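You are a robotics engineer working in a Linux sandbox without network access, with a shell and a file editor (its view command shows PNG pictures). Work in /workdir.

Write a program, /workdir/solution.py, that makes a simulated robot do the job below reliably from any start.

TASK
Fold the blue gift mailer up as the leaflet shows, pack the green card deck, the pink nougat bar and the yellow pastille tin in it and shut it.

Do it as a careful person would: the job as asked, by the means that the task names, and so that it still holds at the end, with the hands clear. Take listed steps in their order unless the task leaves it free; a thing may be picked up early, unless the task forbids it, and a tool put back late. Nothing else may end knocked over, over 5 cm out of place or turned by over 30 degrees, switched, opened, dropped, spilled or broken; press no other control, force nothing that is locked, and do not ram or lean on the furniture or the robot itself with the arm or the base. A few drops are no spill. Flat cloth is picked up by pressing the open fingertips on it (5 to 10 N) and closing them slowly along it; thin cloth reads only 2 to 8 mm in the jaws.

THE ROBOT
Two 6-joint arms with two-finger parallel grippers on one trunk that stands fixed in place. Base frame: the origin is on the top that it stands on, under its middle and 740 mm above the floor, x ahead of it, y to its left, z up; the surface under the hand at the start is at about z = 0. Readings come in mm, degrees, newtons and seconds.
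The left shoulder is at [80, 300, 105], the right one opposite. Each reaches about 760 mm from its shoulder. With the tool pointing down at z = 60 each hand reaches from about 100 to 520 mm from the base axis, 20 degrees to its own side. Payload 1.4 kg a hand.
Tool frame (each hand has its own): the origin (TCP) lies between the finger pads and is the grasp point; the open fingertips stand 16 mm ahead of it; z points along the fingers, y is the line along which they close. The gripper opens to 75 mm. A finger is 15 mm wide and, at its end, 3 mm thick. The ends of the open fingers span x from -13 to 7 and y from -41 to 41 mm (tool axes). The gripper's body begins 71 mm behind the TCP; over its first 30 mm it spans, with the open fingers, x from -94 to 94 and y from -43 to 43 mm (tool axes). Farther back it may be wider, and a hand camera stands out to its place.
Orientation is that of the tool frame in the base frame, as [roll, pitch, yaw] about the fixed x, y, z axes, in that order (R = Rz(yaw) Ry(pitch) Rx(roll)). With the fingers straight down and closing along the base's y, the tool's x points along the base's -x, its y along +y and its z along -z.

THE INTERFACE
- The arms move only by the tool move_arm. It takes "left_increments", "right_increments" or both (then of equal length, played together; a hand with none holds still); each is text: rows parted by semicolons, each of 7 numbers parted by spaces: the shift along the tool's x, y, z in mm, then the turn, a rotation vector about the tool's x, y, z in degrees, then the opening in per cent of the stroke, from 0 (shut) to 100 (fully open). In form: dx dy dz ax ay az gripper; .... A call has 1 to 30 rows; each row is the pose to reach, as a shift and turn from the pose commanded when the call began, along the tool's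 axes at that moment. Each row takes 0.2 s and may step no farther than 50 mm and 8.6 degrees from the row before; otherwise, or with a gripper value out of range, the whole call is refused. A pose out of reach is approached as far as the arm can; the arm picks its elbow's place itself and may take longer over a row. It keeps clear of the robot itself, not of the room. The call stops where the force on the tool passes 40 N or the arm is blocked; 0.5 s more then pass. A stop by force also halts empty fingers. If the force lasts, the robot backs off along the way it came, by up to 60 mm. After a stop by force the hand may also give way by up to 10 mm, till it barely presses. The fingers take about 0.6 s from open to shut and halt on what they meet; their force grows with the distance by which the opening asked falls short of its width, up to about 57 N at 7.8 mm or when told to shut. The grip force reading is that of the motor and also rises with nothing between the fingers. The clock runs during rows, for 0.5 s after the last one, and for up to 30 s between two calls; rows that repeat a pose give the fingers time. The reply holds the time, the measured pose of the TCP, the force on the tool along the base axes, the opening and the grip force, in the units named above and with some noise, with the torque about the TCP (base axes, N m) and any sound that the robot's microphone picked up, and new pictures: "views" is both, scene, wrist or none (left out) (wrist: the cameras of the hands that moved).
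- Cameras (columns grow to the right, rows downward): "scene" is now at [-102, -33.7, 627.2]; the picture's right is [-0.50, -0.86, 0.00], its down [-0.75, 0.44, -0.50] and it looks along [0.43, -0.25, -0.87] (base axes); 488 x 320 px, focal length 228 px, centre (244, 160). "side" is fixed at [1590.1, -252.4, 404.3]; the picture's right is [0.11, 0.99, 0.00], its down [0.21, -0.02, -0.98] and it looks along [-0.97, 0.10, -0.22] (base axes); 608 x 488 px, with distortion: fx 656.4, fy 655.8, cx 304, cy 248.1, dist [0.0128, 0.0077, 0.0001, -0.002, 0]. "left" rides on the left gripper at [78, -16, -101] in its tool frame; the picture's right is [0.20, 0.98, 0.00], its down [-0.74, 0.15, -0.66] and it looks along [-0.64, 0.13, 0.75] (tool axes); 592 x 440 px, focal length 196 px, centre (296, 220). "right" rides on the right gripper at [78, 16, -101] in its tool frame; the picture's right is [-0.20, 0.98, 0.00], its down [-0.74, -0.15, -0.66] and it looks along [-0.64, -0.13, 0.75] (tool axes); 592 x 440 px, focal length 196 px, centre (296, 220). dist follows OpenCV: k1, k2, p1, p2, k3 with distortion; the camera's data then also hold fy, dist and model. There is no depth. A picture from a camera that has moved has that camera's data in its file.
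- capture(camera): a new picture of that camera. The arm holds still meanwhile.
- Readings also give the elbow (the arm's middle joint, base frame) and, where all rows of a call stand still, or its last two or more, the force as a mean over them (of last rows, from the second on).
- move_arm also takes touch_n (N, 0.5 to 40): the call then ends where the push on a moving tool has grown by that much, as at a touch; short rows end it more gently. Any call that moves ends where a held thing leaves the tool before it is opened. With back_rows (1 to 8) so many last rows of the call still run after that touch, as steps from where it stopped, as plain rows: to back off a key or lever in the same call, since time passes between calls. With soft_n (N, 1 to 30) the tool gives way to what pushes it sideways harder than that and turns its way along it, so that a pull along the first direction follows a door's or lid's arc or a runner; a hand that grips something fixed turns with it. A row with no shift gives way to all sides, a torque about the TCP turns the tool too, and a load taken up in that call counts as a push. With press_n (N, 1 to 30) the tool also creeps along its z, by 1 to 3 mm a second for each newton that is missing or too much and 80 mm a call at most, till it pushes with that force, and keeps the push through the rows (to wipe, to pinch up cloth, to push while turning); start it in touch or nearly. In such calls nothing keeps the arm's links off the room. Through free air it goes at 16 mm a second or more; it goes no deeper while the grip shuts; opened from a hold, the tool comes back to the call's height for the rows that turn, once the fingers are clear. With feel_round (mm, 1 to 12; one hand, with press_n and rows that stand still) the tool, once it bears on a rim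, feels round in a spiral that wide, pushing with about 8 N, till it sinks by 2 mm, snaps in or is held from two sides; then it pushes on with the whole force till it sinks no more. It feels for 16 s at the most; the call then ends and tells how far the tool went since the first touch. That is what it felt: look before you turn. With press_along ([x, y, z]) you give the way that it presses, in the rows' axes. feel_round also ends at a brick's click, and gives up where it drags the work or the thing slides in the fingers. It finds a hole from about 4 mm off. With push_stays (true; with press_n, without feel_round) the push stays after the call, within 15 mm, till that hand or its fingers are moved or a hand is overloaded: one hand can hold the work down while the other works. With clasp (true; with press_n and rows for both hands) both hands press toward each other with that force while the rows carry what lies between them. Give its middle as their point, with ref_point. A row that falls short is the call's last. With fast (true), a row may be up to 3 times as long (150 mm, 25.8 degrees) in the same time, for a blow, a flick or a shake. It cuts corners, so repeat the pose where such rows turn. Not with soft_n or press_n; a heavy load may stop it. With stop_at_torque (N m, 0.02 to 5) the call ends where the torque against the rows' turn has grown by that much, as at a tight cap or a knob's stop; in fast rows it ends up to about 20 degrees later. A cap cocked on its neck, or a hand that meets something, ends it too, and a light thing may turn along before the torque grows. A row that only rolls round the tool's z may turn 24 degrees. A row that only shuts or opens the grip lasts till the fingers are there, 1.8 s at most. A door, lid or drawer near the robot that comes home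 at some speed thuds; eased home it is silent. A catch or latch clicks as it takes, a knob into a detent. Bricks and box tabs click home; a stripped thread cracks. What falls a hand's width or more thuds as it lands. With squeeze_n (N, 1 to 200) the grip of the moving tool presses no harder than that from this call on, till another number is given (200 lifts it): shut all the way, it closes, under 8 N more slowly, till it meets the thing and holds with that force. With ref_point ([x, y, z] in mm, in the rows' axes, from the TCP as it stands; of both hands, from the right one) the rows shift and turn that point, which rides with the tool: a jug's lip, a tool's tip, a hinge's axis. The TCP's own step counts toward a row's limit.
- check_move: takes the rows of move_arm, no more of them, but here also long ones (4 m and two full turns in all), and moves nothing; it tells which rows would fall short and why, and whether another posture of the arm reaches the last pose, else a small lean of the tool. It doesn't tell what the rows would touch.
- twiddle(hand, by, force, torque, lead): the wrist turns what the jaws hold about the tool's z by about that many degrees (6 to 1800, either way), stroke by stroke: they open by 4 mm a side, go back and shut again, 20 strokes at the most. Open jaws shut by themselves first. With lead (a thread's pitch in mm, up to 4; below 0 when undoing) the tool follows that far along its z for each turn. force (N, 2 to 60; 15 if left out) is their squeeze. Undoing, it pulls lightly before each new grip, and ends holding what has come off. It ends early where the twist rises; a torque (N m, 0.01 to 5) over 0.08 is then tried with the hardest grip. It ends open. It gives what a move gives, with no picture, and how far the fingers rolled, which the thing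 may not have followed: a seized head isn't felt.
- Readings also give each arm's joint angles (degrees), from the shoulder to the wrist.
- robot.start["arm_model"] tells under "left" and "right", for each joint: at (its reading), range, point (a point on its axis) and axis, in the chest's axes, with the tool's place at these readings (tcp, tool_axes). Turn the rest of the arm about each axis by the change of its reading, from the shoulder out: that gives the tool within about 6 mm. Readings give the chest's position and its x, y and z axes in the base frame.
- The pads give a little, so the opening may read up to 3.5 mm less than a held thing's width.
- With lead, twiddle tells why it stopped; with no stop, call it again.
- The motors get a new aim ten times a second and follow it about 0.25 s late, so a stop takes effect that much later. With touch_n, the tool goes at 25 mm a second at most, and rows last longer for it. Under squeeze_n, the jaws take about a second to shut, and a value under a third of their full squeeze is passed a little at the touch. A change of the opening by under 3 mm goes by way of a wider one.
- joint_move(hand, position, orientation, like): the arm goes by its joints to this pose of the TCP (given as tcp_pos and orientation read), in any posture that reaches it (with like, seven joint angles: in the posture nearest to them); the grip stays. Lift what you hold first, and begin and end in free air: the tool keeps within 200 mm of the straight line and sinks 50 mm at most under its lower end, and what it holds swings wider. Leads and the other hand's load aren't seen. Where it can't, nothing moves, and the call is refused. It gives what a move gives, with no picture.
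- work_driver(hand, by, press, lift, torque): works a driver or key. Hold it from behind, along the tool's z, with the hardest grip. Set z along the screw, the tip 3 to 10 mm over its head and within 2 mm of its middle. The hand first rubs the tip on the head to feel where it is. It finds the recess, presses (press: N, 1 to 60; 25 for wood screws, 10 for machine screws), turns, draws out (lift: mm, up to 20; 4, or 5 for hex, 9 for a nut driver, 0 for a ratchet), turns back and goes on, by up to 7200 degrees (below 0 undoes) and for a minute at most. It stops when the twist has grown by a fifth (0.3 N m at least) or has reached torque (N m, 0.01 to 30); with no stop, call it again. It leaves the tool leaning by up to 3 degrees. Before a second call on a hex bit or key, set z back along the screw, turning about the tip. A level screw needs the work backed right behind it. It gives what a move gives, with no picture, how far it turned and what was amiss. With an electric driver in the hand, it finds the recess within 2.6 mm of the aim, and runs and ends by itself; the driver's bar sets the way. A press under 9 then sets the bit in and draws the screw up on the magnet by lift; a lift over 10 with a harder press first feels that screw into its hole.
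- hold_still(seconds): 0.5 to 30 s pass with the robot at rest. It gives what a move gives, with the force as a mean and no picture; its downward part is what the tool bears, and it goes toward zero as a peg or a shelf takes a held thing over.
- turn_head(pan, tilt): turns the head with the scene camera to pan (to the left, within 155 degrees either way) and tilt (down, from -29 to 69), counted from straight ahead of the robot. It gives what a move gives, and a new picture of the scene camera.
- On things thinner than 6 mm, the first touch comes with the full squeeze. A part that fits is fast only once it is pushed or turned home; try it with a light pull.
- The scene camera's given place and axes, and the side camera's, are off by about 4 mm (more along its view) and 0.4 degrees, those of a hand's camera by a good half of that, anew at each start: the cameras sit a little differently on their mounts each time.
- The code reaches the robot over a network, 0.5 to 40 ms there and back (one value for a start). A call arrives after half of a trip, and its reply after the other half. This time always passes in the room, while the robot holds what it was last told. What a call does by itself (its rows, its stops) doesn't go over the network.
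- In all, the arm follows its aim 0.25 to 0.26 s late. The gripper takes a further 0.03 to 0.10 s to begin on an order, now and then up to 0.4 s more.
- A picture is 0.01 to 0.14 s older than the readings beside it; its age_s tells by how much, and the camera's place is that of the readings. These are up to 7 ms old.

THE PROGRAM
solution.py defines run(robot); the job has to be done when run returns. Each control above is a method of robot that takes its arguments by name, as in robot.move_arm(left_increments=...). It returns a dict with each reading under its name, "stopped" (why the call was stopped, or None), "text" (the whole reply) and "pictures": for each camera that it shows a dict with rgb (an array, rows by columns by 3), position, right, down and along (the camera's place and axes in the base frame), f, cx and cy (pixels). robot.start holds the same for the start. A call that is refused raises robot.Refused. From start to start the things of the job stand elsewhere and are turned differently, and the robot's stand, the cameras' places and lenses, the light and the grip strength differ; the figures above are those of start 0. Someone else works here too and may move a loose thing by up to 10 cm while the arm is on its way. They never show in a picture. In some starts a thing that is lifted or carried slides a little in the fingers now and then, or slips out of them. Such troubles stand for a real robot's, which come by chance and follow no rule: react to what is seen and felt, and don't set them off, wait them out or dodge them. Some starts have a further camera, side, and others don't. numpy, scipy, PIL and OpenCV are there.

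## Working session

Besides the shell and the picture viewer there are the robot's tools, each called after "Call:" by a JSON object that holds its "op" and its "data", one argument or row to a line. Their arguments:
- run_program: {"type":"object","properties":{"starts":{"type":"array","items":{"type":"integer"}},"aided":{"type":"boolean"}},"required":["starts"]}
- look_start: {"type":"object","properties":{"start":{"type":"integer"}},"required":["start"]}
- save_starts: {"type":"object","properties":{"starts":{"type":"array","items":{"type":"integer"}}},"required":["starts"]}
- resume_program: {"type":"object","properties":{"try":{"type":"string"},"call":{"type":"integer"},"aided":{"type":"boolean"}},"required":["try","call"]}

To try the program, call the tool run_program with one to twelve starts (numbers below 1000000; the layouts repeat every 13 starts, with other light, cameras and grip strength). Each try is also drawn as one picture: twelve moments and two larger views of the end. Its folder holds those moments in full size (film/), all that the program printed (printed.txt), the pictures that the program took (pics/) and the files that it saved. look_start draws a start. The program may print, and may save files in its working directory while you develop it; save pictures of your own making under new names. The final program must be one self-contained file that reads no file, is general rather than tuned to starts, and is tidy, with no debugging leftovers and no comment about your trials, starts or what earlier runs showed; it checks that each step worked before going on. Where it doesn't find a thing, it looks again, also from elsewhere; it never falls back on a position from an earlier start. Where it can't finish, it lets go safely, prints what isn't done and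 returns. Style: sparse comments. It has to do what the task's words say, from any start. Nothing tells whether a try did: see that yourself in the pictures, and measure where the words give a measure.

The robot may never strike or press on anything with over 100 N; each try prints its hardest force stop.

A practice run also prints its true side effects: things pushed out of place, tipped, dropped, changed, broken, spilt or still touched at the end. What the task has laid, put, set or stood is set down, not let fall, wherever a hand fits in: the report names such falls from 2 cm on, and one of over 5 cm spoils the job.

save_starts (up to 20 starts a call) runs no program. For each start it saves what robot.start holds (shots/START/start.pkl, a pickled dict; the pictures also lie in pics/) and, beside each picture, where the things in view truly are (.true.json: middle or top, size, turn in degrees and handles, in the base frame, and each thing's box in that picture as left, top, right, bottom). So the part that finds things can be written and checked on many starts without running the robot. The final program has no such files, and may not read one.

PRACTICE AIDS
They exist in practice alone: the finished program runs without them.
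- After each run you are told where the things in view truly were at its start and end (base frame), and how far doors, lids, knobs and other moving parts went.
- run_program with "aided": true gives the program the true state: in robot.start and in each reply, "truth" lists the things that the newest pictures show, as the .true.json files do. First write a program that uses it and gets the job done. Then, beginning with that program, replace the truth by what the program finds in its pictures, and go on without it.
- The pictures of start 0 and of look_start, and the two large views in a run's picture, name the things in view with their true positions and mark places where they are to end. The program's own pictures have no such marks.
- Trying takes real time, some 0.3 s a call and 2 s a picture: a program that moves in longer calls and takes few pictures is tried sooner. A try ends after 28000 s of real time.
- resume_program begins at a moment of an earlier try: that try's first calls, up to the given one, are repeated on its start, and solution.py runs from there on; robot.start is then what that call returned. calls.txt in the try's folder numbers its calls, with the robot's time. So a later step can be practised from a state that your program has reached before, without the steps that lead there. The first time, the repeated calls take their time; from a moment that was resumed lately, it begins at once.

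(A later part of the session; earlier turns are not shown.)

```bash
cd /workdir && cat src/d_start.py src/e_fold.py | head -420
```

```text
# ---------------------------------------------------------------- finding and shifting things

HEAD = (0, 62)
SLIDE_DRAG = 5.0
FLAT = np.vstack([SAMPLES[::3], cuboid(range(-60, 61, 40), range(-100, 281, 40), (PIVOT,))])


def survey(rig):
    """Draws the arms back and finds the blank, the table, the leaflet and the items."""
    rig.move({hand: [Step(np.r_[rig.asked[hand][0], REST[1:]], STROKE, 200), Step(REST, speed=200)] for hand in HANDS})
    for hand in HANDS:
        rig.anchor(hand)
    view = locate_blank(rig)
    locate_leaflet(rig)
    views, close = [view], []
    for hand in HANDS:
        close += calibrate(rig, hand)
        for pan in (-50 * SIGN[hand], HEAD[0]):
            views += rig.call("turn_head", pan=pan, tilt=HEAD[1])
        rig.travel(hand, REST)
    rig.table = find_table([rig.belief.mount(view) for view in views], rig.belief.panels())
    note_items(rig, [rig.belief.mount(view) for view in close + views])


def locate_blank(rig):
    for pan, tilt in (HEAD, (-35, 55), (35, 55)):
        view, = rig.call("turn_head", pan=pan, tilt=tilt)
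        pose, share = find_blank(view)
        rig.belief.expect_box(pose, 10)
        if share > 0.35 and rig.belief.fit([view]) > 0.6:
            if (pan, tilt) != HEAD:
                rig.call("turn_head", pan=HEAD[0], tilt=HEAD[1])
            return view
    raise Trouble("the mailer is not in sight")


def locate_leaflet(rig):
    def find(pan):
        return find_leaflet(rig.call("turn_head", pan=pan, tilt=HEAD[1])[0], rig.belief.panels())

    for pan in (HEAD[0], -140, 140):
        if (leaflet := find(pan)) is not None and (
                leaflet := find(np.clip(heading(leaflet[:, 3]), -140, 140))) is not None:
            rig.fixtures = [*BODY, (leaflet @ shift(z=-60), LEAFLET_HALF + 60 * Z)]
            break
    rig.call("turn_head", pan=HEAD[0], tilt=HEAD[1])


def span(crease, low, high):
    return [{crease: angle} for angle in range(low, high + 1, 4)]


def check(rig, *cameras, moved=0.0, spans=()):
    """Brings the mailer's place and angles up to date. Each span lists angles that some creases may have."""
    belief, views, fits = rig.belief, rig.look(*cameras), []
    belief.cov[PLACE, PLACE] += np.diag([1, 1, 0.16]) * moved ** 2
    mean, cov = belief.mean.copy(), belief.cov.copy()
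    for reach in (0, 30, 120, 280):
        if reach:
            views += [] if any(view.name == "scene" for view in views) else rig.look("scene")
            belief.mean, belief.cov = np.r_[mean[:ANGLES.start], belief.mean[ANGLES]], cov.copy()
            head, = [belief.mount(view) for view in views if view.name == "scene"]
            belief.expect_box(find_moved(head, belief, reach), 6)
        for guesses in spans:
            views = [belief.mount(view) for view in views] if reach else views
            angles = max(guesses, key=lambda guess: likeness(views, belief.panels(guess), list(guess)[-1]))
            for crease, angle in angles.items():
                belief.expect(crease, angle, 4)
        fits.append((belief.fit(views) - min(reach, 120) / 1000, belief.mean, belief.cov))
        if fits[-1][0] > 0.78:
            break
    share, belief.mean, belief.cov = max(fits, key=lambda fit: fit[0])
    if share < 0.5:
        belief.mean, belief.cov = mean, cov
        raise Trouble("the mailer is not as it should be")
    return views


def gauge(rig, crease, limits, *cameras):
    check(rig, *cameras, moved=2, spans=[span(crease, *limits)])
    return rig.belief.angles[crease]


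def calibrate(rig, hand):
    """Learns an arm's errors from pictures of the blank taken in different postures."""
    edges = apply(rig.belief.box, SAMPLES[::10])
    clearance, options, views = rig.room(hand, STROKE, floor=35), [], []
    for x, y, z, azimuth, lean, spin in rig.random.uniform((-200, -200, 70, 0, 0, 0), (200, 200, 130, 360, 40, 360),
                                                           (2500, 6)):
        pose = tool(edges.mean(0) + [x, y, z], azimuth, lean, spin)
        rays = apply(inv(pose), edges) - [77, 0, -117]
        worth = ((rays @ [-0.64, 0, 0.75] > 0.68 * norm(rays, axis=1)) / norm(rays, axis=1)).sum()
        options.append((worth, pose))
    options = [(worth, solve(hand, pose)[0]) for worth, pose in sorted(options, key=lambda option: -option[0])[:1000]
               if rig.ease(hand, [pose], clearance) > 12]
    for _ in options[:3]:
        taken = [REST] + [view.joints[hand] for view in views]
        rig.travel(hand, max(options, key=lambda o: o[0] ** 2 * min(100, *norm(o[1] - taken, axis=1)))[1])
        views += check(rig, hand, "scene")[:1]
    if views:
        find_fingertips(rig.belief, views)
    return views


def note_items(rig, views):
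    for view, name in itertools.product(views, ITEMS):
        pose = None if name in rig.packed else find_item(view, name, rig.table)
        if pose is not None:
            rig.items[name] = pose


def seek(rig, name):
    """Looks for an item with the head, and then with the hands' cameras all round."""
    rig.items.pop(name, None)
    for swing in (REST[0], -60, 10, 45):
        for hand in HANDS:
            joints = np.r_[swing, REST[1:]]
            if rig.room(hand, STROKE)(joints) > 5:
                rig.travel(hand, joints, STROKE)
        for camera in ("scene", *HANDS):
            note_items(rig, rig.look(camera))
            if name in rig.items:
                return
    raise Trouble(f"the {name} is not in sight")


GRASPS = [turn(azimuth * Z) @ tool((-10, 0, 5), 0, lean, 180) for lean in (0, 15, -15, 30) for azimuth in (0, 180)]
END_GRASPS = [shift(x) @ grasp for grasp in GRASPS for x in (-18, 18)]


def handling_ease(rig, hand, name, pose):
    if solve(hand, pose)[1] < -5:
        return -100
    clearance = rig.room(hand, ITEMS[name][1] + 12, rig.obstacles(skip=[name]), REST, floor=-32, berth=4)
    return rig.ease(hand, [shift(z=height) @ pose for height in (0, 60)], clearance)


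def pick(rig, name, grasps=GRASPS, later_ease=lambda hand, grasp: np.inf):
    """Takes an item off the table and returns the hand that has it."""
    def ease(option):
        least = min(12, handling_ease(rig, option[0], name, pose @ grasps[option[1]]))
        return min(least, later_ease(option[0], grasps[option[1]]) if least > -10 else -200) - 6 * misses[option]

    width, misses = ITEMS[name][1], Counter()
    for spare in (16, 16, 16, 9, 16, 9, 16, 6):
        if name not in rig.items:
            seek(rig, name)
        pose = rig.items[name]
        near = sorted(HANDS, key=lambda hand: norm(pose[:3, 3] - shoulder(hand)))
        _, (hand, index) = rig.best([(hand, index) for index in range(len(grasps)) for hand in near], ease)
        grasp = grasps[index]
        rig.travel(OTHER[hand], REST)
        rig.travel(hand, shift(z=55) @ pose @ grasp, STROKE)
        seen = find_item(rig.look(hand)[0], name, rig.table)
        if seen is None:
            misses[hand, index] += 1
            del rig.items[name]
            continue
        rig.items[name] = seen = seen @ turn(180 * Z * (seen[:, 0] @ pose[:, 0] < 0))
        if norm((seen - pose)[:3, 3]) > 14:
            continue
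        misses[hand, index] += 1
        with contextlib.suppress(Trouble):
            rig.go(hand, Step(shift(z=25) @ seen @ grasp, width + spare), Step(seen @ grasp, speed=60, wait=0.2),
                   Step(opening=0, wait=1), Step(shift(z=50) @ seen @ grasp), squeeze_n=30)
        del rig.items[name]
        if holds(rig, hand, name):
            rig.loads[hand], rig.grasps[hand] = name, grasp
            return hand
        rig.go(hand, Step(opening=width + spare), Step(shift(z=55) @ seen @ grasp))
        note_items(rig, rig.look(hand))
    raise Trouble(f"the {name} could not be picked up")


def holds(rig, hand, name):
    return bool(rig.openings[hand] == 0 and abs(rig.width(hand) - ITEMS[name][1] + 1) < 6)


def set_down(rig, hand, pose, over, gap):
    """Takes a hand's load down to a pose from one over it and lets go there. Returns whether it got there."""
    name = rig.loads[hand]
    try:
        rig.travel(hand, over)
        if holds(rig, hand, name):
            rig.go(hand, Step(shift(z=12) @ pose), Step(shift(z=-1.5) @ pose, speed=30))
    except Trouble:
        if holds(rig, hand, name) and norm((rig.pose(hand) - pose)[:3, 3]) > 20:
            raise
    arrived = holds(rig, hand, name)
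    del rig.loads[hand], rig.grasps[hand]
    rig.go(hand, Step(opening=ITEMS[name][1] + gap, wait=0.6), *map(Step, (shift(z=14) @ pose, over) * arrived))
    return arrived


def inside_table(rig, points):
    return sample(rig.table, cells(points))


def fixture_gap(rig, points):
    return min([norm(np.maximum(abs(apply(inv(pose), points)) - half, 0), axis=1).min()
                for pose, half in rig.fixtures[len(BODY):]], default=np.inf)


def feet_gap(points):
    return norm((points - FEET[:, None])[..., :2], axis=2).min()


def distances(outlines):
    free = np.ones(GRID.shape[:2], np.uint8)
    for outline in outlines:
        cv2.fillConvexPoly(free, cv2.convexHull(np.int32(np.round(cells(outline)))), 0)
    return CELL * ndimage.distance_transform_edt(free)


def parking_places(rig, name, origin, outlines):
    """Free poses for an item outside these outlines, the better ones first."""
    away = distances(outlines + [cuboid((-45, 45), (-45, 45), (0,)) + foot for foot in FEET]
                     + [apply(pose, item_corners(other)) for other, pose in rig.items.items() if other != name])
    rim = cuboid((-0.5, 0, 0.5), (-0.5, 0.5), (0,)) * ITEMS[name]
    spots = GRID[::4, ::4][(away[::4, ::4] > 45) & (rig.table[::4, ::4] > 45)]
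    spots = spots[norm((spots - FEET[1:, None]) / [170, 215, 1], axis=2).min(0) > 1]
    spots = spots[np.argsort(norm(spots - origin[:3, 3], axis=1) - 4 * np.minimum(inside_table(rig, spots), 120))]
    places = [planar(x, y, yaw) for x, y, _ in spots for yaw in range(0, 360, 30)]
    places = [place for place in places if sample(away, cells(apply(place, rim)), 99).min() > 25
              and fixture_gap(rig, apply(place, item_corners(name))) > 15]
    return sorted(places, key=lambda place: inside_table(rig, apply(place, rim)).min() < 30)


def parking_ease(rig, name, places, hand, grasp):
    """The best of these places for a hand with its ease. A hand had better not reach across behind the mast."""
    return rig.best(places, lambda place: handling_ease(rig, hand, name, place @ grasp)
                    - 20 * (place[0, 3] < 80 and SIGN[hand] * place[1, 3] > 0), 16)


def park(rig, hand, places):
    name, grasp = rig.loads[hand], rig.grasps[hand]
    _, place = parking_ease(rig, name, places, hand, grasp)
    if set_down(rig, hand, place @ grasp, shift(z=50) @ place @ grasp, 16):
        rig.items[name] = place


def clear_area(rig, boxes):
    """Sets aside the items that lie in the work areas or where the flat blank would be at any of these poses."""
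    outlines = rig.work_areas + [apply(box, panel[3]) for box in boxes for panel in PANELS.values()]
    away = distances(outlines)
    for name in list(ITEMS) * 3:
        if name not in rig.items:
            seek(rig, name)
        if sample(away, cells(apply(rig.items[name], item_corners(name))), 99).min() < 15:
            places = parking_places(rig, name, rig.items[name], outlines)
            park(rig, pick(rig, name, GRASPS + END_GRASPS, lambda *grip: parking_ease(rig, name, places, *grip)[0]), places)


def rim_points(angles):
    panels = fold(angles)
    return np.vstack([apply(panels[name], SAMPLES[OWNERS == index][::3]) for index, name in enumerate(PANELS)])


def slide_way(rig, goal, ease=lambda boxes: np.inf):
    """Poses on a way for the mailer that keeps it off the leaflet, the robot's feet and the table's edge."""
    start, shape = rig.belief.box, rim_points(rig.belief.angles)

    def way(bow):
        return [shift(*4 * share * (1 - share) * bow) @ blend(start, goal, share) for share in np.linspace(0, 1, 17)]

    def margins(box):
        points = apply(box, shape)
        return [fixture_gap(rig, points), feet_gap(points),
                inside_table(rig, apply(box, [30 * Y]))[0]]

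    def cost(bow):
        sweep = np.array([apply(box, FLAT) for box in way(bow)])
        return (norm(bow) + 40 * sum(norm(sweep - pose[:3, 3], axis=2).min() < 70 for pose in rig.items.values())
                + sum(np.maximum(needed - margins(box), 0) @ [5, 3, 3] for box in way(bow)))

    needed = np.min([(20, 80, 90), margins(start), margins(goal)], 0)
    bows = sorted(cuboid(range(-120, 121, 30), range(-120, 121, 30), (0,)), key=cost)[:12]
    return way(min(bows, key=lambda bow: cost(bow) + 8 * max(0, 8 - ease(way(bow)[2:-1:2]))))


def dabbing(hand, point):
    """A pose that presses a fingertip on a point from straight under the wrist, as far as reach allows."""
    reach = (point - shoulder(hand))[:2]
    return tool(point, heading(reach), np.interp(norm(reach), (170, 260, 450, 620), (0, 12, 12, 35)), 180)


def best_stroke(rig, way):
    """Poses by hand for the longest part of a way along which two fingertips can lead the blank."""
    spots = [(0, 0), (0, -95), (0, 100), (0, 180), (0, 265)]
    spots += [(s * x, y) for x, y in ((130, 0), (210, 0), (112, -88), (112, 88), (110, 185)) for s in (1, -1)]
    tracks = {}
    for hand, spot in itertools.product(HANDS, spots):
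        clearance = rig.room(hand, 0, rig.fixtures, REST, floor=-20)
        tracks[hand, spot] = list(itertools.takewhile(
            lambda pose: (inside_table(rig, pose[None, :3, 3])[0] > 25
                          and rig.ease(hand, [pose, shift(z=40) @ pose], clearance) > 8),
            [dabbing(hand, apply(box, [*spot, CARD])) for box in way]))

    def stroke(pair):
        def apart(poses):
            clearance = rig.room("left", 0, [], rig.belief.aim("right", poses[1])[0], floor=-50)
            return clearance(rig.belief.aim("left", poses[0])[0]) > 35
        return list(itertools.takewhile(apart, zip(*[tracks[key] for key in zip(HANDS, pair)])))

    pairs = sorted(itertools.permutations(spots, 2), key=lambda pair: -norm(np.subtract(*pair)))
    _, pair = rig.best([pair for pair in pairs if norm(np.subtract(*pair)) > 200], lambda p: len(stroke(p)), len(way))
    return dict(zip(HANDS, zip(*stroke(pair))))


def slide(rig, goal, ease):
    """Slides the flat blank with a fingertip of each hand until the work is about as easy as at the goal."""
    for stroke in range(8):
        if way_length(rig.belief.box, goal) < 25 and ease(rig.belief.box) > min(14, ease(goal)) - 2 - stroke:
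            return
        way = slide_way(rig, goal)
        clear_area(rig, way)
        tracks, plans = best_stroke(rig, way), {}
        if len(tracks.get("left", ())) < 2:
            break
        for hand in HANDS:
            if rig.ease(OTHER[hand], tracks[OTHER[hand]][:1], rig.room(OTHER[hand], 0, [], floor=-50)) < 30:
                rig.travel(hand, REST)
        for hand in HANDS:
            rig.travel(hand, shift(z=35) @ tracks[hand][0], 0)
        check(rig, *HANDS, moved=1)
        if norm((rig.belief.box - way[0])[:3, 3]) > 10:
            continue
        for hand, poses in tracks.items():
            rig.press(hand, poses[0], CARD, 7)
            pulls = [SLIDE_DRAG * (b - a)[:3, 3] / (norm((b - a)[:3, 3]) + 0.01) for a, b in zip(poses, poses[1:])]
            plans[hand] = [Step(rig.pushing(hand, pose, pull - 8 * Z), speed=70) for pose, pull in zip(poses[1:], pulls)]
        with contextlib.suppress(Trouble):
            rig.move(plans)
        last = sum(norm(poses - rig.pose(hand), axis=(1, 2)) for hand, poses in tracks.items()).argmin()
        rig.belief.expect_box(way[last], 12)
        rig.move({hand: [Step(poses[last]), Step(shift(z=40) @ poses[last])] for hand, poses in tracks.items()})
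        check(rig, "scene", *HANDS)
    raise Trouble("the blank could not be slid to where both hands reach it")


# ---------------------------------------------------------------- the front wall

PINS = [tool((x, 38, CARD + 3), azimuth, lean, spin) for x, lean in ((-15, 30), (-35, 20), (-35, 40))
        for spin in (90, 135, 45) for azimuth in (0, -25)]
WALKS = list(itertools.product(HANDS, (42, 62, -42)))
WALK_OPENING = 44
WORK_AREA = [(120, -150), (170, -255), (290, -255), (310, 0), (280, 305), (150, 305), (120, 200)]


def on_front(finger, angle, under, yaw, roll, lean):
    """A right hand with one finger against the front wall, its tip reaching that far under the wall's edge."""
    pose = turn(yaw * Z) @ turn(roll * Y) @ tool((0, 0, 0), 90, lean)
    radius, under = (73, under) if angle + lean < 90 else (73 - under, 0)
    point = apply(fold({"front": angle})["front"], (23 * finger, -54 - radius, 0))
    return shift(*point) @ pose @ shift(-5, -finger * (WALK_OPENING / 2 + 1), under)


# Poses and pushes by which the fingertips lift the wall's edge by friction, in turns, and then fold the wall.
LANDING = shift(y=-4, z=0.5) @ on_front(-1, 0, 0, -4, -2, 0)
WALK = [(on_front(*pace), 7) for pace in (
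    (-1, 0, 0.5, -4, -2, 0), (-1, 1.2, 0, -4, -2, 0), (-1, 3, 0, -4, 3.5, 0), (1, 3, 2.8, 4, 3.5, 0),
    (1, 6, 2.8, 4, -4.5, 3), (-1, 6, 6.3, -4, -4.5, 5), (-1, 13, 6.3, -4, 9, 8), (1, 13, 13, 6, 9, 10),
    (1, 26, 12, 10, 4, 10))]
ARC = [(on_front(1, angle, 12, np.interp(angle, (26, 90), (10, 0)), 0, np.interp(angle, (80, 120), (10, 3))),
        np.interp(angle, (26, 70), (5.5, 1.5))) for angle in np.linspace(36, 139, 11)]


def walk_ease(rig, box, hand, offset):
    """The best way for the other hand to pin the base while this one folds the front wall, with its ease."""
    poses = [box @ mirrored(hand, shift(offset) @ pose) for pose, _ in ARC[::-2] + [(shift(z=25) @ LANDING, 0)] + WALK]
    ease = rig.ease(hand, poses, rig.room(hand, WALK_OPENING, rig.fixtures, REST, floor=-20))
    if ease < 0:
        return ease - 20, None
    wall = [slab(fold({"front": 137}, box)["front"], PANELS["front"][3])] + rig.fixtures
    rooms = [rig.room(OTHER[hand], 0, wall, rig.belief.aim(hand, pose)[0], floor=-20) for pose in poses[:7:3]]
    room, pin = rig.best([mirrored(hand, pin) for pin in PINS], lambda pin: rig.ease(
        OTHER[hand], [shift(z=z) @ box @ pin for z in (0, 30)], lambda q: min(room(q) for room in rooms)), 20)
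    return min(ease, room), pin


def best_place(rig, angles, borne, regions, cost, ease, enough):
    """The pose of the mailer, folded to these angles, that best weighs the ease of the work against a cost.

    It stands clear with the borne points on the table. Regions give the least and most x, y and yaw to start from."""
    def free(box):
        there = apply(box, shape)
        return fixture_gap(rig, there) > 10 and feet_gap(there) > 55 and inside_table(rig, apply(box, borne)).min() > 15

    def some(low, high, count, origin=np.eye(4)):
        boxes = (origin @ planar(*place) for place in rig.random.uniform(low, high, (40 * count, 3)))
        return itertools.islice(filter(free, boxes), count)

    def worth(box):
        return min(enough, ease(box), 1.5 * fixture_gap(rig, apply(box, shape)) - 14) - cost(box)

    shape, leaders = rim_points(angles), []
    places = [box for region in regions for box in some(*region, 300 // len(regions))]
    for reach in np.outer((1, 0.6, 0.4, 0.2, 0), (30, 30, 10)):
        for box in sorted(places, key=cost):
            if leaders and leaders[0][0] >= enough - cost(box):
                break
            leaders = sorted([*leaders, (worth(box), box)], key=lambda pair: -pair[0])[:5]
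        places = [box for _, leader in leaders for box in some(-reach, reach, 12, leader)]
    if not leaders:
        raise Trouble("there is no room to work")
    return leaders[0][1]


def way_length(a, b):
    return norm([*(a - b)[:2, 3], 2 * turn_of(inv(a) @ b)[2]])


def front_ease(rig, box):
    return rig.best(WALKS, lambda walk: walk_ease(rig, box, *walk)[0], 18)[0]


def front_place(rig, near):
    """A pose of the blank at which the hands have room to fold its front wall."""
```

```bash
cd /workdir && sed -n 80,365p src/e_fold.py
```

```text
    """A pose of the blank at which the hands have room to fold its front wall."""
    def cost(box):
        return way_length(box, near) / 70 + way_length(box, rig.belief.box) / 140

    regions = [((190, -200, -120), (340, 240, -60))] * 4 + [((250, 250, -150), (330, 330, -120))]
    return best_place(rig, {}, PANELS["back"][3], regions, cost, lambda box: front_ease(rig, box), 18)


def fold_front(rig):
    belief = rig.belief
    rig.rest()
    walks = sorted(WALKS, key=lambda walk: -body_gap(
        belief.aim(walk[0], belief.box @ mirrored(walk[0], shift(walk[1]) @ LANDING))[0]))
    _, (hand, offset) = rig.best(walks, lambda walk: walk_ease(rig, belief.box, *walk)[0], 12)
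    other, pin = OTHER[hand], walk_ease(rig, belief.box, hand, offset)[1]
    if pin is None:
        raise Trouble("the front wall is out of reach")

    def place(pose):
        return belief.box @ mirrored(hand, shift(offset) @ pose)

    def steps(course, speed, down=0, wait=0):
        return [Step(rig.pushing(hand, place(pose), push * belief.box[:3, 1] - down * Z), None, speed, wait)
                for pose, push in course]

    rig.travel(other, shift(z=30) @ belief.box @ pin, 0)
    check(rig, other, "scene", moved=1)
    rig.go(other, Step(shift(z=6) @ belief.box @ pin))
    rig.press(other, belief.box @ pin, CARD, 24)
    for _ in range(3):
        rig.travel(hand, place(shift(0, -5, 25) @ LANDING), WALK_OPENING)
        check(rig, hand, moved=1)
        rig.go(hand, Step(shift(z=5) @ place(LANDING), speed=60))
        rig.touch(hand, place(LANDING), 0)
        rig.go(hand, *steps(WALK[:1], 60, 9), *steps(WALK[:2], 10), *steps(WALK[2:], 60, wait=0.2))
        if gauge(rig, "front", (0, 40), hand) > 16:
            break
        rig.go(hand, Step(place(shift(0, -10, 25) @ LANDING)))
    else:
        raise Trouble("no finger got under the front wall")
    rig.go(hand, *steps(ARC, 60), Step(wait=4), *steps(ARC[:2:-1], 100), Step(place(shift(0, -12, 18) @ ARC[3][0])))
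    rig.go(other, Step(shift(z=30) @ belief.box @ pin))
    gauge(rig, "front", (0, 100), hand, other)
    rig.rest()


def raise_front(rig):
    later = lid_place(rig)
    place = front_place(rig, later)
    lifter = np.vstack(hand_shapes("left", 0)[:5])
    rig.work_areas = [WORK_AREA, apply(place @ shift(y=-30), PANELS["front"][3]),
                      np.vstack([apply(later @ shift(x) @ LID_ENTRY, lifter) for x in (0, -40)])]
    clear_area(rig, slide_way(rig, place) + [blend(place, later, 0.5), later])
    slide(rig, place, lambda box: front_ease(rig, box))
    fold_front(rig)


# ---------------------------------------------------------------- the back wall

WING_TIP = np.array([146, 202, 0])
TILT = turn(-9 * X, WING_TIP) @ turn(10 * Y, WING_TIP)
LID_ENTRY = mirrored("left", tool((54, 268, 5), 160, 57, -90))
FRONT_GRIPS = [tool((x, -54, 50), 180, lean, spin) for x, lean in ((55, 30), (55, 10), (45, -15), (-30, -10))
               for spin in (180, 0)]
SIDE_GRIPS = [tool((52, -54, 51), 180, lean, 180) for lean in (38, 22, 46)]
BASE_PINS = [tool((55, y, CARD), *attitude) for y, *attitude in (
    (0, 135, 20, 120), (-12, 150, 20, 135), (-12, 165, 30, 150), (0, 165, 40, 150))]
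SIDE_PIN = tool((208, 25, CARD), 90, 0, 180)
BEND_PLACE = planar(218, 10, -88)
FINGER_EDGES = np.array([(x, side * thick, z) for a, b in zip(FINGER, FINGER[1:4])
                         for z, low, thick in np.linspace(a, b, 12) for x in (low, 5) for side in (1, -1)])


def on_wall(hand, box, front, grip):
    return box @ turn((90 - front) * X, PANELS["front"][1]) @ mirrored(hand, grip)


def grip_ease(rig, hand, boxes, front, grips=FRONT_GRIPS):
    """A hand's best grip on the front wall for taking the mailer through these poses, with its ease."""
    clearance = rig.room(hand, 30, rig.fixtures, REST, floor=-15)
    boxes = [*boxes, shift(z=40) @ boxes[0]]
    return rig.best(grips, lambda grip: rig.ease(hand, [on_wall(hand, box, front, grip) for box in boxes], clearance), 20)


def grips_card(rig, hand):
    return rig.openings[hand] == 0 and 0.8 < rig.width(hand) < 6


def holds_front(rig, hand):
    return grips_card(rig, hand) and hand in rig.grasps and hand not in rig.loads


def take_front(rig, hand, boxes, grips):
    """Grips the front wall so that the hand can take the mailer through these poses."""
    if holds_front(rig, hand):
        if any(np.allclose(grip, rig.grasps[hand]) for grip in grips):
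            return holding(rig, hand)
        let_go(rig, hand)
    belief = rig.belief
    grip = rig.grasps[hand] = grip_ease(rig, hand, [belief.box, *boxes], belief.angles["front"], grips)[1]

    def over(height):
        return shift(z=height) @ on_wall(hand, belief.box, belief.angles["front"], grip)

    for _ in range(4):
        box = belief.box
        rig.travel(hand, over(40), 34)
        check(rig, hand, moved=2)
        if norm((belief.box - box)[:3, 3]) < 12:
            break
    rig.go(hand, Step(over(38)), Step(over(0), speed=80), Step(opening=0, wait=0.6), squeeze_n=40)
    if not grips_card(rig, hand):
        raise Trouble(f"the {hand} hand missed the front wall")
    return holding(rig, hand)


def holding(rig, hand):
    """For a hand that grips the front wall, a function that gives its step to a pose of the mailer and a wall angle."""
    grip = inv(rig.belief.panels()["front"]) @ rig.goal(hand)
    return lambda box, front=rig.belief.angles["front"]: Step(fold({"front": front}, box)["front"] @ grip, speed=80)


def let_go(rig, hand):
    rig.grasps.pop(hand, None)
    rig.go(hand, Step(opening=34, wait=0.4), Step(shift(z=45) @ rig.goal(hand)))


def against(flaps, angles, spot, attitude):
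    """The shut right hand against the outer face of flaps that lie in one plane, its tip at a spot of the blank."""
    panel = fold(angles)[flaps[0]]
    pose = shift(*apply(panel, (*spot, 0))) @ attitude
    points = apply(inv(panel) @ pose, FINGER_EDGES)
    over = np.any([(abs(points - middle[:3, 3]) < half + 2)[:, :2].all(1)
                   for name, middle, half in STRIPS if name in flaps], 0)
    return shift(*-points[over, 2].max() * panel[:3, 2]) @ pose


def flattest(rig, poses):
    """The first of these poses that the left hand takes with ease."""
    room = rig.room("left", 0, rig.fixtures, REST, floor=-16)
    return rig.best(poses, lambda pose: rig.ease("left", [pose], room), 16)[1]


def behind_corner(rig, box, back):
    """The left hand bearing the lid's corner with the back wall at this angle. It slips outwards as it lifts."""
    slant, skew, lid, x = (np.interp(back, (0, 25, 90), values) for values in (
        (-20, 8, 22), (33, 14, 8), (0, 11, 12), (52, 53, 61)))
    return flattest(rig, (box @ mirrored("left", against(
        ("lid", "tuck"), {"back": back, "lid": lid}, (x, 264 + back / 6),
        turn((back + lid) * X) @ tool((0, 0, 0), 180 + slant + more / 3, 90 - skew - more, -90)))
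                          for more in range(0, 36 - int(skew), 2)))


def behind_wing(rig, box, back):
    """The left hand bearing the lid close to the back wall, turned as far behind the wing as the arm allows."""
    skew = np.interp(back, (10, 20, 35, 60, 85, 110, 140), (42, 33, 15, 0, -8, -18, -28))
    lid = fold({"back": back, "lid": rig.belief.angles["lid"]})["lid"]
    return flattest(rig, (box @ mirrored("left", lid @ tool((72, 146 + back / 10, -1), 218 + more / 2, 90 - skew - more, -15)
                                         @ shift(-5)) for more in range(0, 30, 3)))


def pin_ease(rig, box):
    """The best way for the right hand to pin the base while the left one raises the lid, with its ease."""
    room = rig.room("right", 0, rig.fixtures, rig.belief.aim("left", behind_corner(rig, box, 90))[0], floor=-30)
    return rig.best(BASE_PINS, lambda pin: rig.ease("right", [box @ pin, shift(z=30) @ box @ pin], room), 20)


def lid_place(rig):
    """A pose of the blank at which the left hand can get under the lid and raise it."""
    course = [shift(-40, 0, 20) @ LID_ENTRY, LID_ENTRY]
    sweep = np.vstack([apply(fold({"back": back})["lid"], PANELS["right wing"][3]) for back in range(0, 61, 10)])
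    room = rig.room("left", 0, rig.fixtures, REST, floor=-30)

    def ease(box):
        least = min(norm(apply(box, [-115, -62, 0]) - FEET[1]) - 70, fixture_gap(rig, apply(box, sweep)) - 12,
                    rig.ease("left", [box @ pose for pose in course], room))
        if least < 0:
            return least
        return min(least, grip_ease(rig, "right", [box, box @ TILT], 76)[0], pin_ease(rig, box)[0],
                   rig.ease("left", [behind_corner(rig, box, back) for back in (25, 88)], room) + 4)

    return best_place(rig, {"front": 76}, np.vstack([PANELS["base"][3], WING_TIP]), [((190, 0, -105), (270, 260, -70))],
                      lambda box: way_length(box, BEND_PLACE) / 50, ease, 18)


def hand_over(rig, hand, way, grips):
    """Where a hand cannot reach the mailer, the other one takes it along the first part of the way."""
    def ease(count):
        return min(grip_ease(rig, other, way[:count + 1], front)[0] if count else np.inf,
                   grip_ease(rig, hand, [way[count], way[-1]], front, grips)[0] + 14 * (count == 0))

    other, front = OTHER[hand], rig.belief.angles["front"]
    if count := rig.best(range(len(way)), ease)[1]:
        rig.travel(hand, REST)
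        rig.go(other, *map(take_front(rig, other, way[1:count + 1], FRONT_GRIPS), way[1:count + 1]))
        rig.belief.expect_box(way[count], 5)
        let_go(rig, other)
        rig.travel(other, REST)


def bring(rig, hand, place, later=(), grips=FRONT_GRIPS):
    """Takes the mailer by its front wall to a place and keeps hold of it."""
    if not holds_front(rig, hand):
        hand_over(rig, hand, slide_way(rig, place)[::2], grips)
    way = slide_way(rig, place, lambda boxes: grip_ease(rig, hand, boxes, rig.belief.angles["front"], grips)[0])[2::2]
    rig.go(hand, *map(take_front(rig, hand, [*way, *later], grips), way))
    rig.belief.expect_box(place, 5)
    check(rig, "scene", hand)
    return holding(rig, hand)


def get_under_lid(rig):
    """Tilts the blank by its front wall so that the left fingertips fit under the lid."""
    place = lid_place(rig)
    hold = bring(rig, "right", place, [place @ TILT])
    box = rig.belief.box
    rig.travel("left", box @ shift(-38, 0, 20) @ LID_ENTRY, 0)
    rig.go("right", hold(box @ TILT))
    rig.go("left", Step(box @ shift(-33) @ LID_ENTRY), Step(box @ LID_ENTRY, speed=60))
    rig.go("right", hold(box @ shift(-5)))
    let_go(rig, "right")


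def pin_down(rig, pin, opening=0):
    rig.travel("right", shift(z=25) @ rig.belief.box @ pin, opening)
    rig.go("right", Step(shift(z=6) @ rig.belief.box @ pin))
    rig.press("right", rig.belief.box @ pin, CARD, 18)


def swing_back(rig, behind, most, least):
    """Bends the back wall to the most angle with the left hand and lets it spring back, to the least or more."""
    belief = rig.belief
    _, most = rig.best(range(most, most - 16, -3), lambda back: rig.ease("left", [behind(rig, belief.box, back)]), 6)
    there, home = ([Step(behind(rig, belief.box, back)) for back in np.linspace(*ends, 8)]
                   for ends in ((belief.angles["back"] + 5, most), (most, least - 7)))
    rig.go("left", *there, Step(wait=4), *home)
    rig.go("right", Step(rig.pose("right")), Step(shift(z=30) @ rig.pose("right")))
    for crease in ("lid", "left wing", "right wing"):
        belief.expect(crease, belief.angles[crease], 8)
    gauge(rig, "back", (0, 100), "scene", *HANDS)


def lift_lid(rig):
    """Bends the back wall far enough for the lid to stand by itself."""
    belief = rig.belief
    get_under_lid(rig)
    pin_down(rig, pin_ease(rig, belief.box)[1])
    belief.expect("back", 4, 2)
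    belief.expect("lid", 2, 2)
    check(rig, "scene", *HANDS, moved=6)
    swing_back(rig, behind_corner, 94, 35)


def bend_place(rig):
    """The nearest pose of the mailer at which the left hand can fold the lid right over it."""
    belief = rig.belief
    rooms = {hand: rig.room(hand, 0, rig.fixtures, REST, floor=-30) for hand in HANDS}
    course = [inv(BEND_PLACE) @ behind_wing(rig, BEND_PLACE, back) for back in (30, 60, 110, 140)]

    def ease(box):
        return min(rig.ease("left", [box @ pose for pose in course], rooms["left"]),
                   rig.ease("right", [box @ SIDE_PIN], rooms["right"]),
                   grip_ease(rig, "right", [belief.box, box], belief.angles["front"])[0])

    if ease(belief.box) > 10:
        return belief.box
    return best_place(rig, belief.angles, PANELS["right inner"][3], [((140, -30, -100), (250, 130, -65))],
                      lambda box: way_length(box, belief.box) / 50, ease, 14)


def bend_back(rig):
    belief, place = rig.belief, bend_place(rig)
    if way_length(belief.box, place) > 1:
        rig.travel("left", REST)
        bring(rig, "right", place)
        let_go(rig, "right")
    pin_down(rig, SIDE_PIN, 52)
    start = inv(belief.box) @ behind_wing(rig, belief.box, belief.angles["back"] - 12)
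    rig.travel("left", flattest(rig, [belief.box @ shift(-85, -y) @ start for y in (0, 8, 16)]), 0)
    check(rig, "scene", *HANDS, moved=3)
    rig.go("left", Step(belief.box @ start))
    swing_back(rig, behind_wing, 137, 62)
```

```bash
cd /workdir && cat src/c_rig.py
```

```text
# ---------------------------------------------------------------- moving

# A goal is a pose, reached on a straight line, or six joint angles, or None to stay.
Step = namedtuple("Step", "goal opening speed wait", defaults=(None, None, 100, 0))
ROW = 0.2
PICTURE_AGE = 0.15
STIFFNESS = 1000 * np.array([300, 400, 440, 17, 14, 12])
REST = np.array([-25.0, -20, 112, 72, 90, 0])


def tool(tip, azimuth, lean=0.0, spin=0.0):
    """A hand whose fingers lean from straight down towards the azimuth. With no spin its camera is on top."""
    return shift(*tip) @ turn(azimuth * Z) @ turn(-lean * Y) @ turn(180 * X) @ turn(spin * Z)


def mirrored(hand, pose):
    """The left hand's counterpart of a right hand's pose in the mailer's frame."""
    return pose if hand == "right" else np.diag([-1, 1, 1, 1]) @ pose @ np.diag([1, -1, 1, 1])


FINGER_BALLS = np.array([[0, 1, -4, 4], [-4, 2, -16, 8], [-3, 3, -31, 8], [-20, 3, -31, 8], [-5, 6, -49, 11],
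                         [-22, 6, -49, 11], [-39, 6, -51, 11], [-7, 10, -69, 14], [-32, 10, -69, 14],
                         [-57, 10, -70, 14], [-81, 10, -79, 14]], float)
PALM_BALLS = np.array([[x, y, -95, 20] for x in (-79, -56, -32, -9) for y in (-26, 0, 26)]
                      + [[-45, 0, z, 35] for z in (-130, -158, -186)] + [[20, 0, -132, 15], [45, 0, -132, 15]], float)


def arm_balls(hand, q, tip, opening):
    """Spheres that fill a hand and its arm; those of the fingers come first."""
    finger = FINGER_BALLS + [0, opening / 2, 0, 0]
    balls = np.vstack([finger, finger * [1, -1, 1, 1], PALM_BALLS, [83, 16 * SIGN[hand], -127, 28]])
    chain = links(hand, q)
    arm = [apply(chain[3], [(0, 0, -WRIST), (20, 0, -35), (48, 0, 0)]),
           apply(chain[1], [(-60, 0, z) for z in range(0, 250, 50)]),
           apply(chain[0], [(0, 0, z) for z in range(0, 270, 53)])]
    return np.vstack([np.c_[apply(tip, balls[:, :3]), balls[:, 3]], np.c_[np.vstack(arm), np.full(14, 38)]])


def slab(pose, corners):
    low, high = corners.min(0), corners.max(0)
    return pose @ shift(*(low + high) / 2), (high - low) / 2


def strips(name):
    """Slabs that together cover a panel; a wing's slanted edge takes several."""
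    edge = SAMPLES[OWNERS == list(PANELS).index(name)]
    bounds = np.linspace(edge[:, 0].min(), edge[:, 0].max(), 6 if "wing" in name else 2)
    return [slab(np.eye(4), edge[(edge[:, 0] > a - 2) & (edge[:, 0] < b + 2)]) for a, b in zip(bounds, bounds[1:])]


STRIPS = [(name, *strip) for name in PANELS for strip in strips(name)]
FEET = np.array([[0, 0, 0], *[shoulder(hand) * [1, 1, 0] for hand in HANDS]])
BODY = [slab(shift(30) @ turn(-19.5 * Y), cuboid((-15, 15), (-15, 15), (0, 640))),
        slab(np.eye(4), cuboid((-42, 42), (-42, 42), (0, 50))),
        *[slab(shift(*foot), cuboid((-42, 42), (-42, 42), (0, 140))) for foot in FEET[1:]]]


class Rig:
    """The robot with what it believes about itself and the things round it."""

    def __init__(self, robot):
        self.robot, self.reply, self.belief = robot, dict(robot.start), Belief()
        self.asked = {hand: self.joints(hand) for hand in HANDS}
        self.openings = {hand: self.width(hand) for hand in HANDS}
        self.adrift = set(HANDS)
        self.fixtures = list(BODY)
        self.items, self.loads, self.grasps, self.packed = {}, {}, {}, []
        self.table, self.work_areas, self.clicks, self.caution = None, [], 0, 0
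        self.random = np.random.default_rng(0)

    def joints(self, hand):
        return np.delete(self.reply[hand + "_joint angles"], 2)

    def width(self, hand):
        return self.reply[hand + "_opening"]

    def force(self, hand):
        return np.array(self.reply[hand + "_contact_force"])

    def pose(self, hand):
        return self.belief.hand(hand, self.joints(hand))

    def goal(self, hand):
        return self.belief.hand(hand, self.asked[hand])

    def call(self, control, **arguments):
        """Uses one of the robot's controls and returns the views that come with the reply."""
        reply = getattr(self.robot, control)(**arguments)
        self.reply = {**{key: self.reply[key] for key in self.robot.start}, **reply}
        self.clicks += str(reply.get("heard")).count("click")
        state = [{hand: read(hand) for hand in HANDS} for read in (self.joints, self.width)]
        return [self.belief.mount(View(name, picture, *state, self.loads))
                for name, picture in (reply.get("pictures") or {}).items() if name in PART]

    def look(self, *cameras):
        time.sleep(PICTURE_AGE)
        return [view for camera in cameras for view in self.call("capture", camera=camera)]

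    def rows(self, plans):
        """Joint angles and openings, row by row; the hands take their n-th steps together."""
        rows = {hand: [(self.asked[hand], self.openings[hand])] for hand in plans}
        for steps in itertools.zip_longest(*plans.values(), fillvalue=Step()):
            courses, count = [], 1
            for hand, step in zip(plans, steps):
                course = self.course(hand, rows[hand][-1][0], step.goal)
                marks = [links(hand, course(share))[4] for share in np.linspace(0, 1, 7)]
                for a, b in zip(marks, marks[1:]):
                    way = max(norm((b - a)[:3, 3]), min(5.8, step.speed / 20) * norm(turn_of(inv(a) @ b)))
                    count = max(count, int(np.ceil(6 * way / (step.speed * ROW))))
                courses.append(course)
            for hand, step, course in zip(plans, steps, courses):
                opening = rows[hand][-1][1]
                change = 0 if step.opening is None else step.opening - opening
                levels = max(1, abs(change) // 3.2)
                rows[hand] += [(course(i / count), opening + change * np.ceil(levels * i / count) / levels)
                               for i in range(1, count + 1)]
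                rows[hand] += rows[hand][-1:] * round(max(s.wait for s in steps) / ROW)
        return rows

    def reach(self, hand, goal):
        """Joint angles for a goal. Where the arm would be cramped, the hand leans a little about its tip."""
        def slacks(lean):
            q, margin = solve(hand, asked @ turn(lean))
            return np.array([2 * margin - 2, body_gap(q) - self.caution, min(99, self.wrist_gap(hand, q) - 4)])

        if goal.ndim == 1:
            return goal
        asked, lean = self.belief.reading(hand, goal), np.zeros(3)
        for _ in range(8):
            if (now := slacks(lean)).min() > -0.2:
                break
            slopes = np.array([slacks(lean + 0.1 * axis) - now for axis in (X, Y, Z)]).T[now < 0.5] / 0.1
            lean -= np.linalg.solve(slopes.T @ slopes + 0.1 * np.eye(3), slopes.T @ np.minimum(now[now < 0.5], 0))
            lean *= min(1, 9 / (norm(lean) + 1e-9))
        q, margin = solve(hand, asked @ turn(lean))
        if margin < 0:
            raise Trouble(f"the {hand} hand cannot reach its place")
        return q

    def body_room(self, q):
        return 2 * (body_gap(q) - self.caution) + 4

    def wrist_gap(self, hand, q):
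        return fixture_gap(self, apply(links(hand, q)[3], [(-55, 0, 10)])) - 48

    def course(self, hand, q, goal):
        if goal is None or goal.ndim == 1:
            return lambda share: q if goal is None else q + share * (goal - q)
        start = self.belief.hand(hand, q)
        return lambda share: self.reach(hand, blend(start, goal, share))

    def increments(self, hand, rows):
        back, lines = inv(links(hand, self.asked[hand])[4] @ TIP_TO_TCP), []
        for q, opening in rows:
            change = back @ links(hand, q)[4] @ TIP_TO_TCP
            row = *change[:3, 3], *turn_of(change), np.clip(100 * opening / STROKE, 0, 100)
            lines.append(" ".join(f"{value:.3f}" for value in row))
        return "; ".join(lines)

    def move(self, plans, **options):
        """Plays lists of steps by hand. A row that falls short in clear space is asked again with a slight lean."""
        rows, spare = self.rows(plans), 5
        while (count := min(31, *map(len, rows.values())) - 1) > 0:
            texts = {hand + "_increments": self.increments(hand, rows[hand][1:count + 1]) for hand in plans}
            for hand in plans:
                self.asked[hand], self.openings[hand] = rows[hand][count]
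            self.call("move_arm", **texts, **options)
            short = {key.split()[0]: int(re.search(r"\d+", text)[0])
                     for key, text in self.reply.items() if "out of reach" in key}
            for hand in plans:
                rows[hand] = rows[hand][min([count, *short.values()]):]
                self.asked[hand], self.openings[hand] = rows[hand][0]
            for hand in HANDS if self.reply["stopped"] else short:
                self.asked[hand] = self.joints(hand) - self.give(
                    hand, self.joints(hand), self.force(hand), self.reply[hand + "_wrist_torque"], TIP_TO_TCP)
                self.adrift.add(hand)
            spare -= len(short)
            if self.reply["stopped"]:
                raise Trouble(f"a move ended early: {self.reply['stopped']}")
            for hand in short:
                if spare < 0 or self.room(hand, self.width(hand), [], floor=-99)(rows[hand][0][0]) < 5:
                    self.caution = min(8, self.caution + 3)
                    raise Trouble(f"the {hand} hand fell short of its place")
            for hand in plans if short else ():
                q, opening = rows[hand][0]
                leaning = q + self.random.normal(0, [0, 0, 0, 0.1, 0.1, 0.3])
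                rows[hand][:1] = [(via, opening) for via in np.linspace(self.asked[hand], leaning, 3)]

    def go(self, hand, *steps, **options):
        self.move({hand: steps}, **options)

    def anchor(self, hand):
        """Makes the robot's commanded pose known again after a stop."""
        if hand in self.adrift:
            tcp = links(hand, self.asked[hand])[4] @ TIP_TO_TCP
            angles = Rotation.from_matrix(tcp[:3, :3]).as_euler("xyz", degrees=True)
            with contextlib.suppress(self.robot.Refused):
                self.call("joint_move", hand=hand, position=tcp[:3, 3].tolist(), orientation=angles.tolist())
                self.adrift.remove(hand)

    def obstacles(self, panels=None, skip=()):
        panels = self.belief.panels() if panels is None else panels
        return (self.fixtures + [(panels[name] @ pose, half) for name, pose, half in STRIPS if name not in skip]
                + [slab(pose, item_corners(name)) for name, pose in self.items.items() if name not in skip])

    def room(self, hand, opening, obstacles=None, other_q=None, floor=0.0, berth=1.0):
        """A function that tells how clear of everything an arm is at given joint angles."""
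        other = OTHER[hand]
        other_q, their_opening = (self.asked[other], self.openings[other]) if other_q is None else (other_q, 0)
        theirs = arm_balls(other, other_q, self.belief.hand(other, other_q), their_opening)
        guard = guard_balls(other, other_q, their_opening)
        slabs = [(shift(z=floor - 500), [2000, 2000, 500])] + (self.obstacles() if obstacles is None else obstacles)
        backs, halves = inv([pose for pose, _ in slabs]), np.array([half for _, half in slabs])

        def clearance(q):
            tip = self.belief.hand(hand, q)
            balls = arm_balls(hand, q, tip, opening)[:-6]
            if hand in self.loads:
                load = cuboid((-0.4, 0, 0.4), (-0.35, 0.35), (0,)) * ITEMS[self.loads[hand]]
                balls = np.vstack([balls, np.c_[apply(tip, load), np.full(len(load), 16)]])
            local = balls[:, :3] @ backs[:, :3, :3].transpose(0, 2, 1) + backs[:, None, :3, 3]
            things = norm(np.maximum(abs(local) - halves[:, None], 0), axis=2) - balls[:, 3]
            outreach = (links(hand, np.r_[0, q[1:]])[3][:3, 3] - shoulder(hand))[0]
            return min(things.min(), balls_gap(balls, theirs) / berth, self.body_room(q), outreach - 50,
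                       balls_gap(guard_balls(hand, q, opening)[5:], guard) - self.caution, self.wrist_gap(hand, q))
        return clearance

    def route(self, hand, end, clearance):
        """Joint angles to pass through on a clear way to the end."""
        start, berth = self.asked[hand], 14
        needs = [(q, clearance(q) - 3) for q in (start, end)]

        def free(q):
            ways = [(need, abs(q - near).max()) for near, need in needs]
            return clearance(q) > min(berth, *(max(need + way / 4, min(0, need + way)) for need, way in ways))

        def open_way(a, b):
            shares = np.linspace(0, 1, 3 + int((abs(b - a) * [2, 2, 2, 1.3, 1, 0.7]).max() / 4))[1:-1]
            return all(free(a + share * (b - a)) for share in self.random.permutation(shares))

        if open_way(start, end):
            return [end]
        trees = [[[start]], [[end]]]
        for attempt in range(1500):
            berth = min(berth, 20 - attempt / 75)
            spread = min(1.5, 0.3 + attempt / 100) * np.array([20, 18, 18, 22, 22, 25])
            via = start + self.random.uniform() * (end - start) + self.random.normal([0, -0.7, 0, 0, 0, 0]) * spread
            via = np.clip(via, np.maximum(LOW + 4, [-70, -30, 40, -90, 0, -120]), HIGH - 4)
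            if not free(via):
                continue
            joined = [next((way + [via] for way in sorted(tree, key=lambda w: norm(w[-1] - via) + 30 * len(w))[:3]
                            if open_way(way[-1], via)), None) for tree in trees]
            if all(joined):
                return joined[0][1:] + joined[1][-2::-1]
            for tree, way in zip(trees, joined):
                tree += [way] if way else []
        raise Trouble(f"the {hand} hand finds no clear way")

    def travel(self, hand, goal, opening=None):
        """Goes through free air to a pose or to joint angles."""
        end, opening = self.reach(hand, goal), self.openings[hand] if opening is None else opening
        if abs(end - self.asked[hand]).max() < 0.01 and opening == self.openings[hand]:
            return
        way = self.route(hand, end, self.room(hand, self.width(hand) if hand in self.loads else opening, berth=3))
        self.go(hand, Step(opening=opening), *[Step(q, speed=220) for q in way])
        self.anchor(hand)

    def rest(self):
        first, second = sorted(HANDS, key=lambda hand: (self.room(hand, STROKE, [])(REST) < 10, self.asked[hand][1]))
        with contextlib.suppress(Trouble):
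            self.travel(first, REST)
        self.travel(second, REST)
        self.travel(first, REST)

    def ease(self, hand, poses, clearance=None):
        """The least of the joint margins and clearances at these poses."""
        least = np.inf
        for pose in poses:
            q, margin = self.belief.aim(hand, pose)
            least = min(least, 2 * margin, clearance(q) if clearance and margin > 0 else self.body_room(q))
            if least < -10:
                break
        return least

    def best(self, options, score, enough=10):
        """The first option that scores enough, or else the one that scores most."""
        scored = []
        for option in options:
            scored.append((score(option), option))
            if scored[-1][0] >= enough:
                break
        if not scored:
            raise Trouble("there is no room to work")
        return max(scored, key=lambda pair: pair[0])

    @staticmethod
    def give(hand, q, force, torque=(0, 0, 0), point=np.eye(4)):
        """How far the soft joints give under a force and a torque at a point of the hand."""
        here, *nudged = [links(hand, q + d)[4] @ point for d in 0.01 * np.eye(7, 6, -1)]
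        work = [np.degrees((pose - here)[:3, 3] @ force) + 1000 * turn_of(pose @ inv(here)) @ torque for pose in nudged]
        return np.degrees(work) / 0.01 / STIFFNESS

    def pushing(self, hand, pose, force):
        """The pose to ask of the soft arm so that it stays at a pose while it exerts a force."""
        q = self.belief.aim(hand, pose)[0]
        return self.belief.hand(hand, q + self.give(hand, q, force))

    def touch(self, hand, pose, level):
        """Lowers the fingertips from just above a pose onto a surface at a known level. Returns the pose on it."""
        idle, tips = self.force(hand)[2], cuboid((-5, 5), np.array([-1, 1]) * (self.width(hand) / 2 + 1.5), (0,))
        pose = shift(z=level - apply(pose, tips)[:, 2].min()) @ pose
        for depth in range(0, 21, 3):
            self.go(hand, Step(self.pushing(hand, shift(z=-depth) @ pose, -8 * Z), speed=40))
            if self.force(hand)[2] - idle > 5 and (self.pose(hand) - self.goal(hand))[2, 3] > 2:
                break
        else:
            raise Trouble(f"the {hand} hand feels nothing under it")
        q, sunk = self.joints(hand), level - (1.8 if self.width(hand) > 5 else 0.5)
        self.belief.learn(hand, lambda e: apply(self.belief.hand(hand, q, e), tips)[:, 2].min() - sunk, 0.4)
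        return pose

    def press(self, hand, pose, level, force):
        """Pushes straight down on a surface with about that force."""
        pose = self.touch(hand, pose, level)
        self.go(hand, Step(self.pushing(hand, pose, -force * Z), speed=40))
        if force > 15:
            self.go(hand, Step(self.pushing(hand, pose, self.force(hand) * [0.8, 0.8, 0] - force * Z), speed=40))
```

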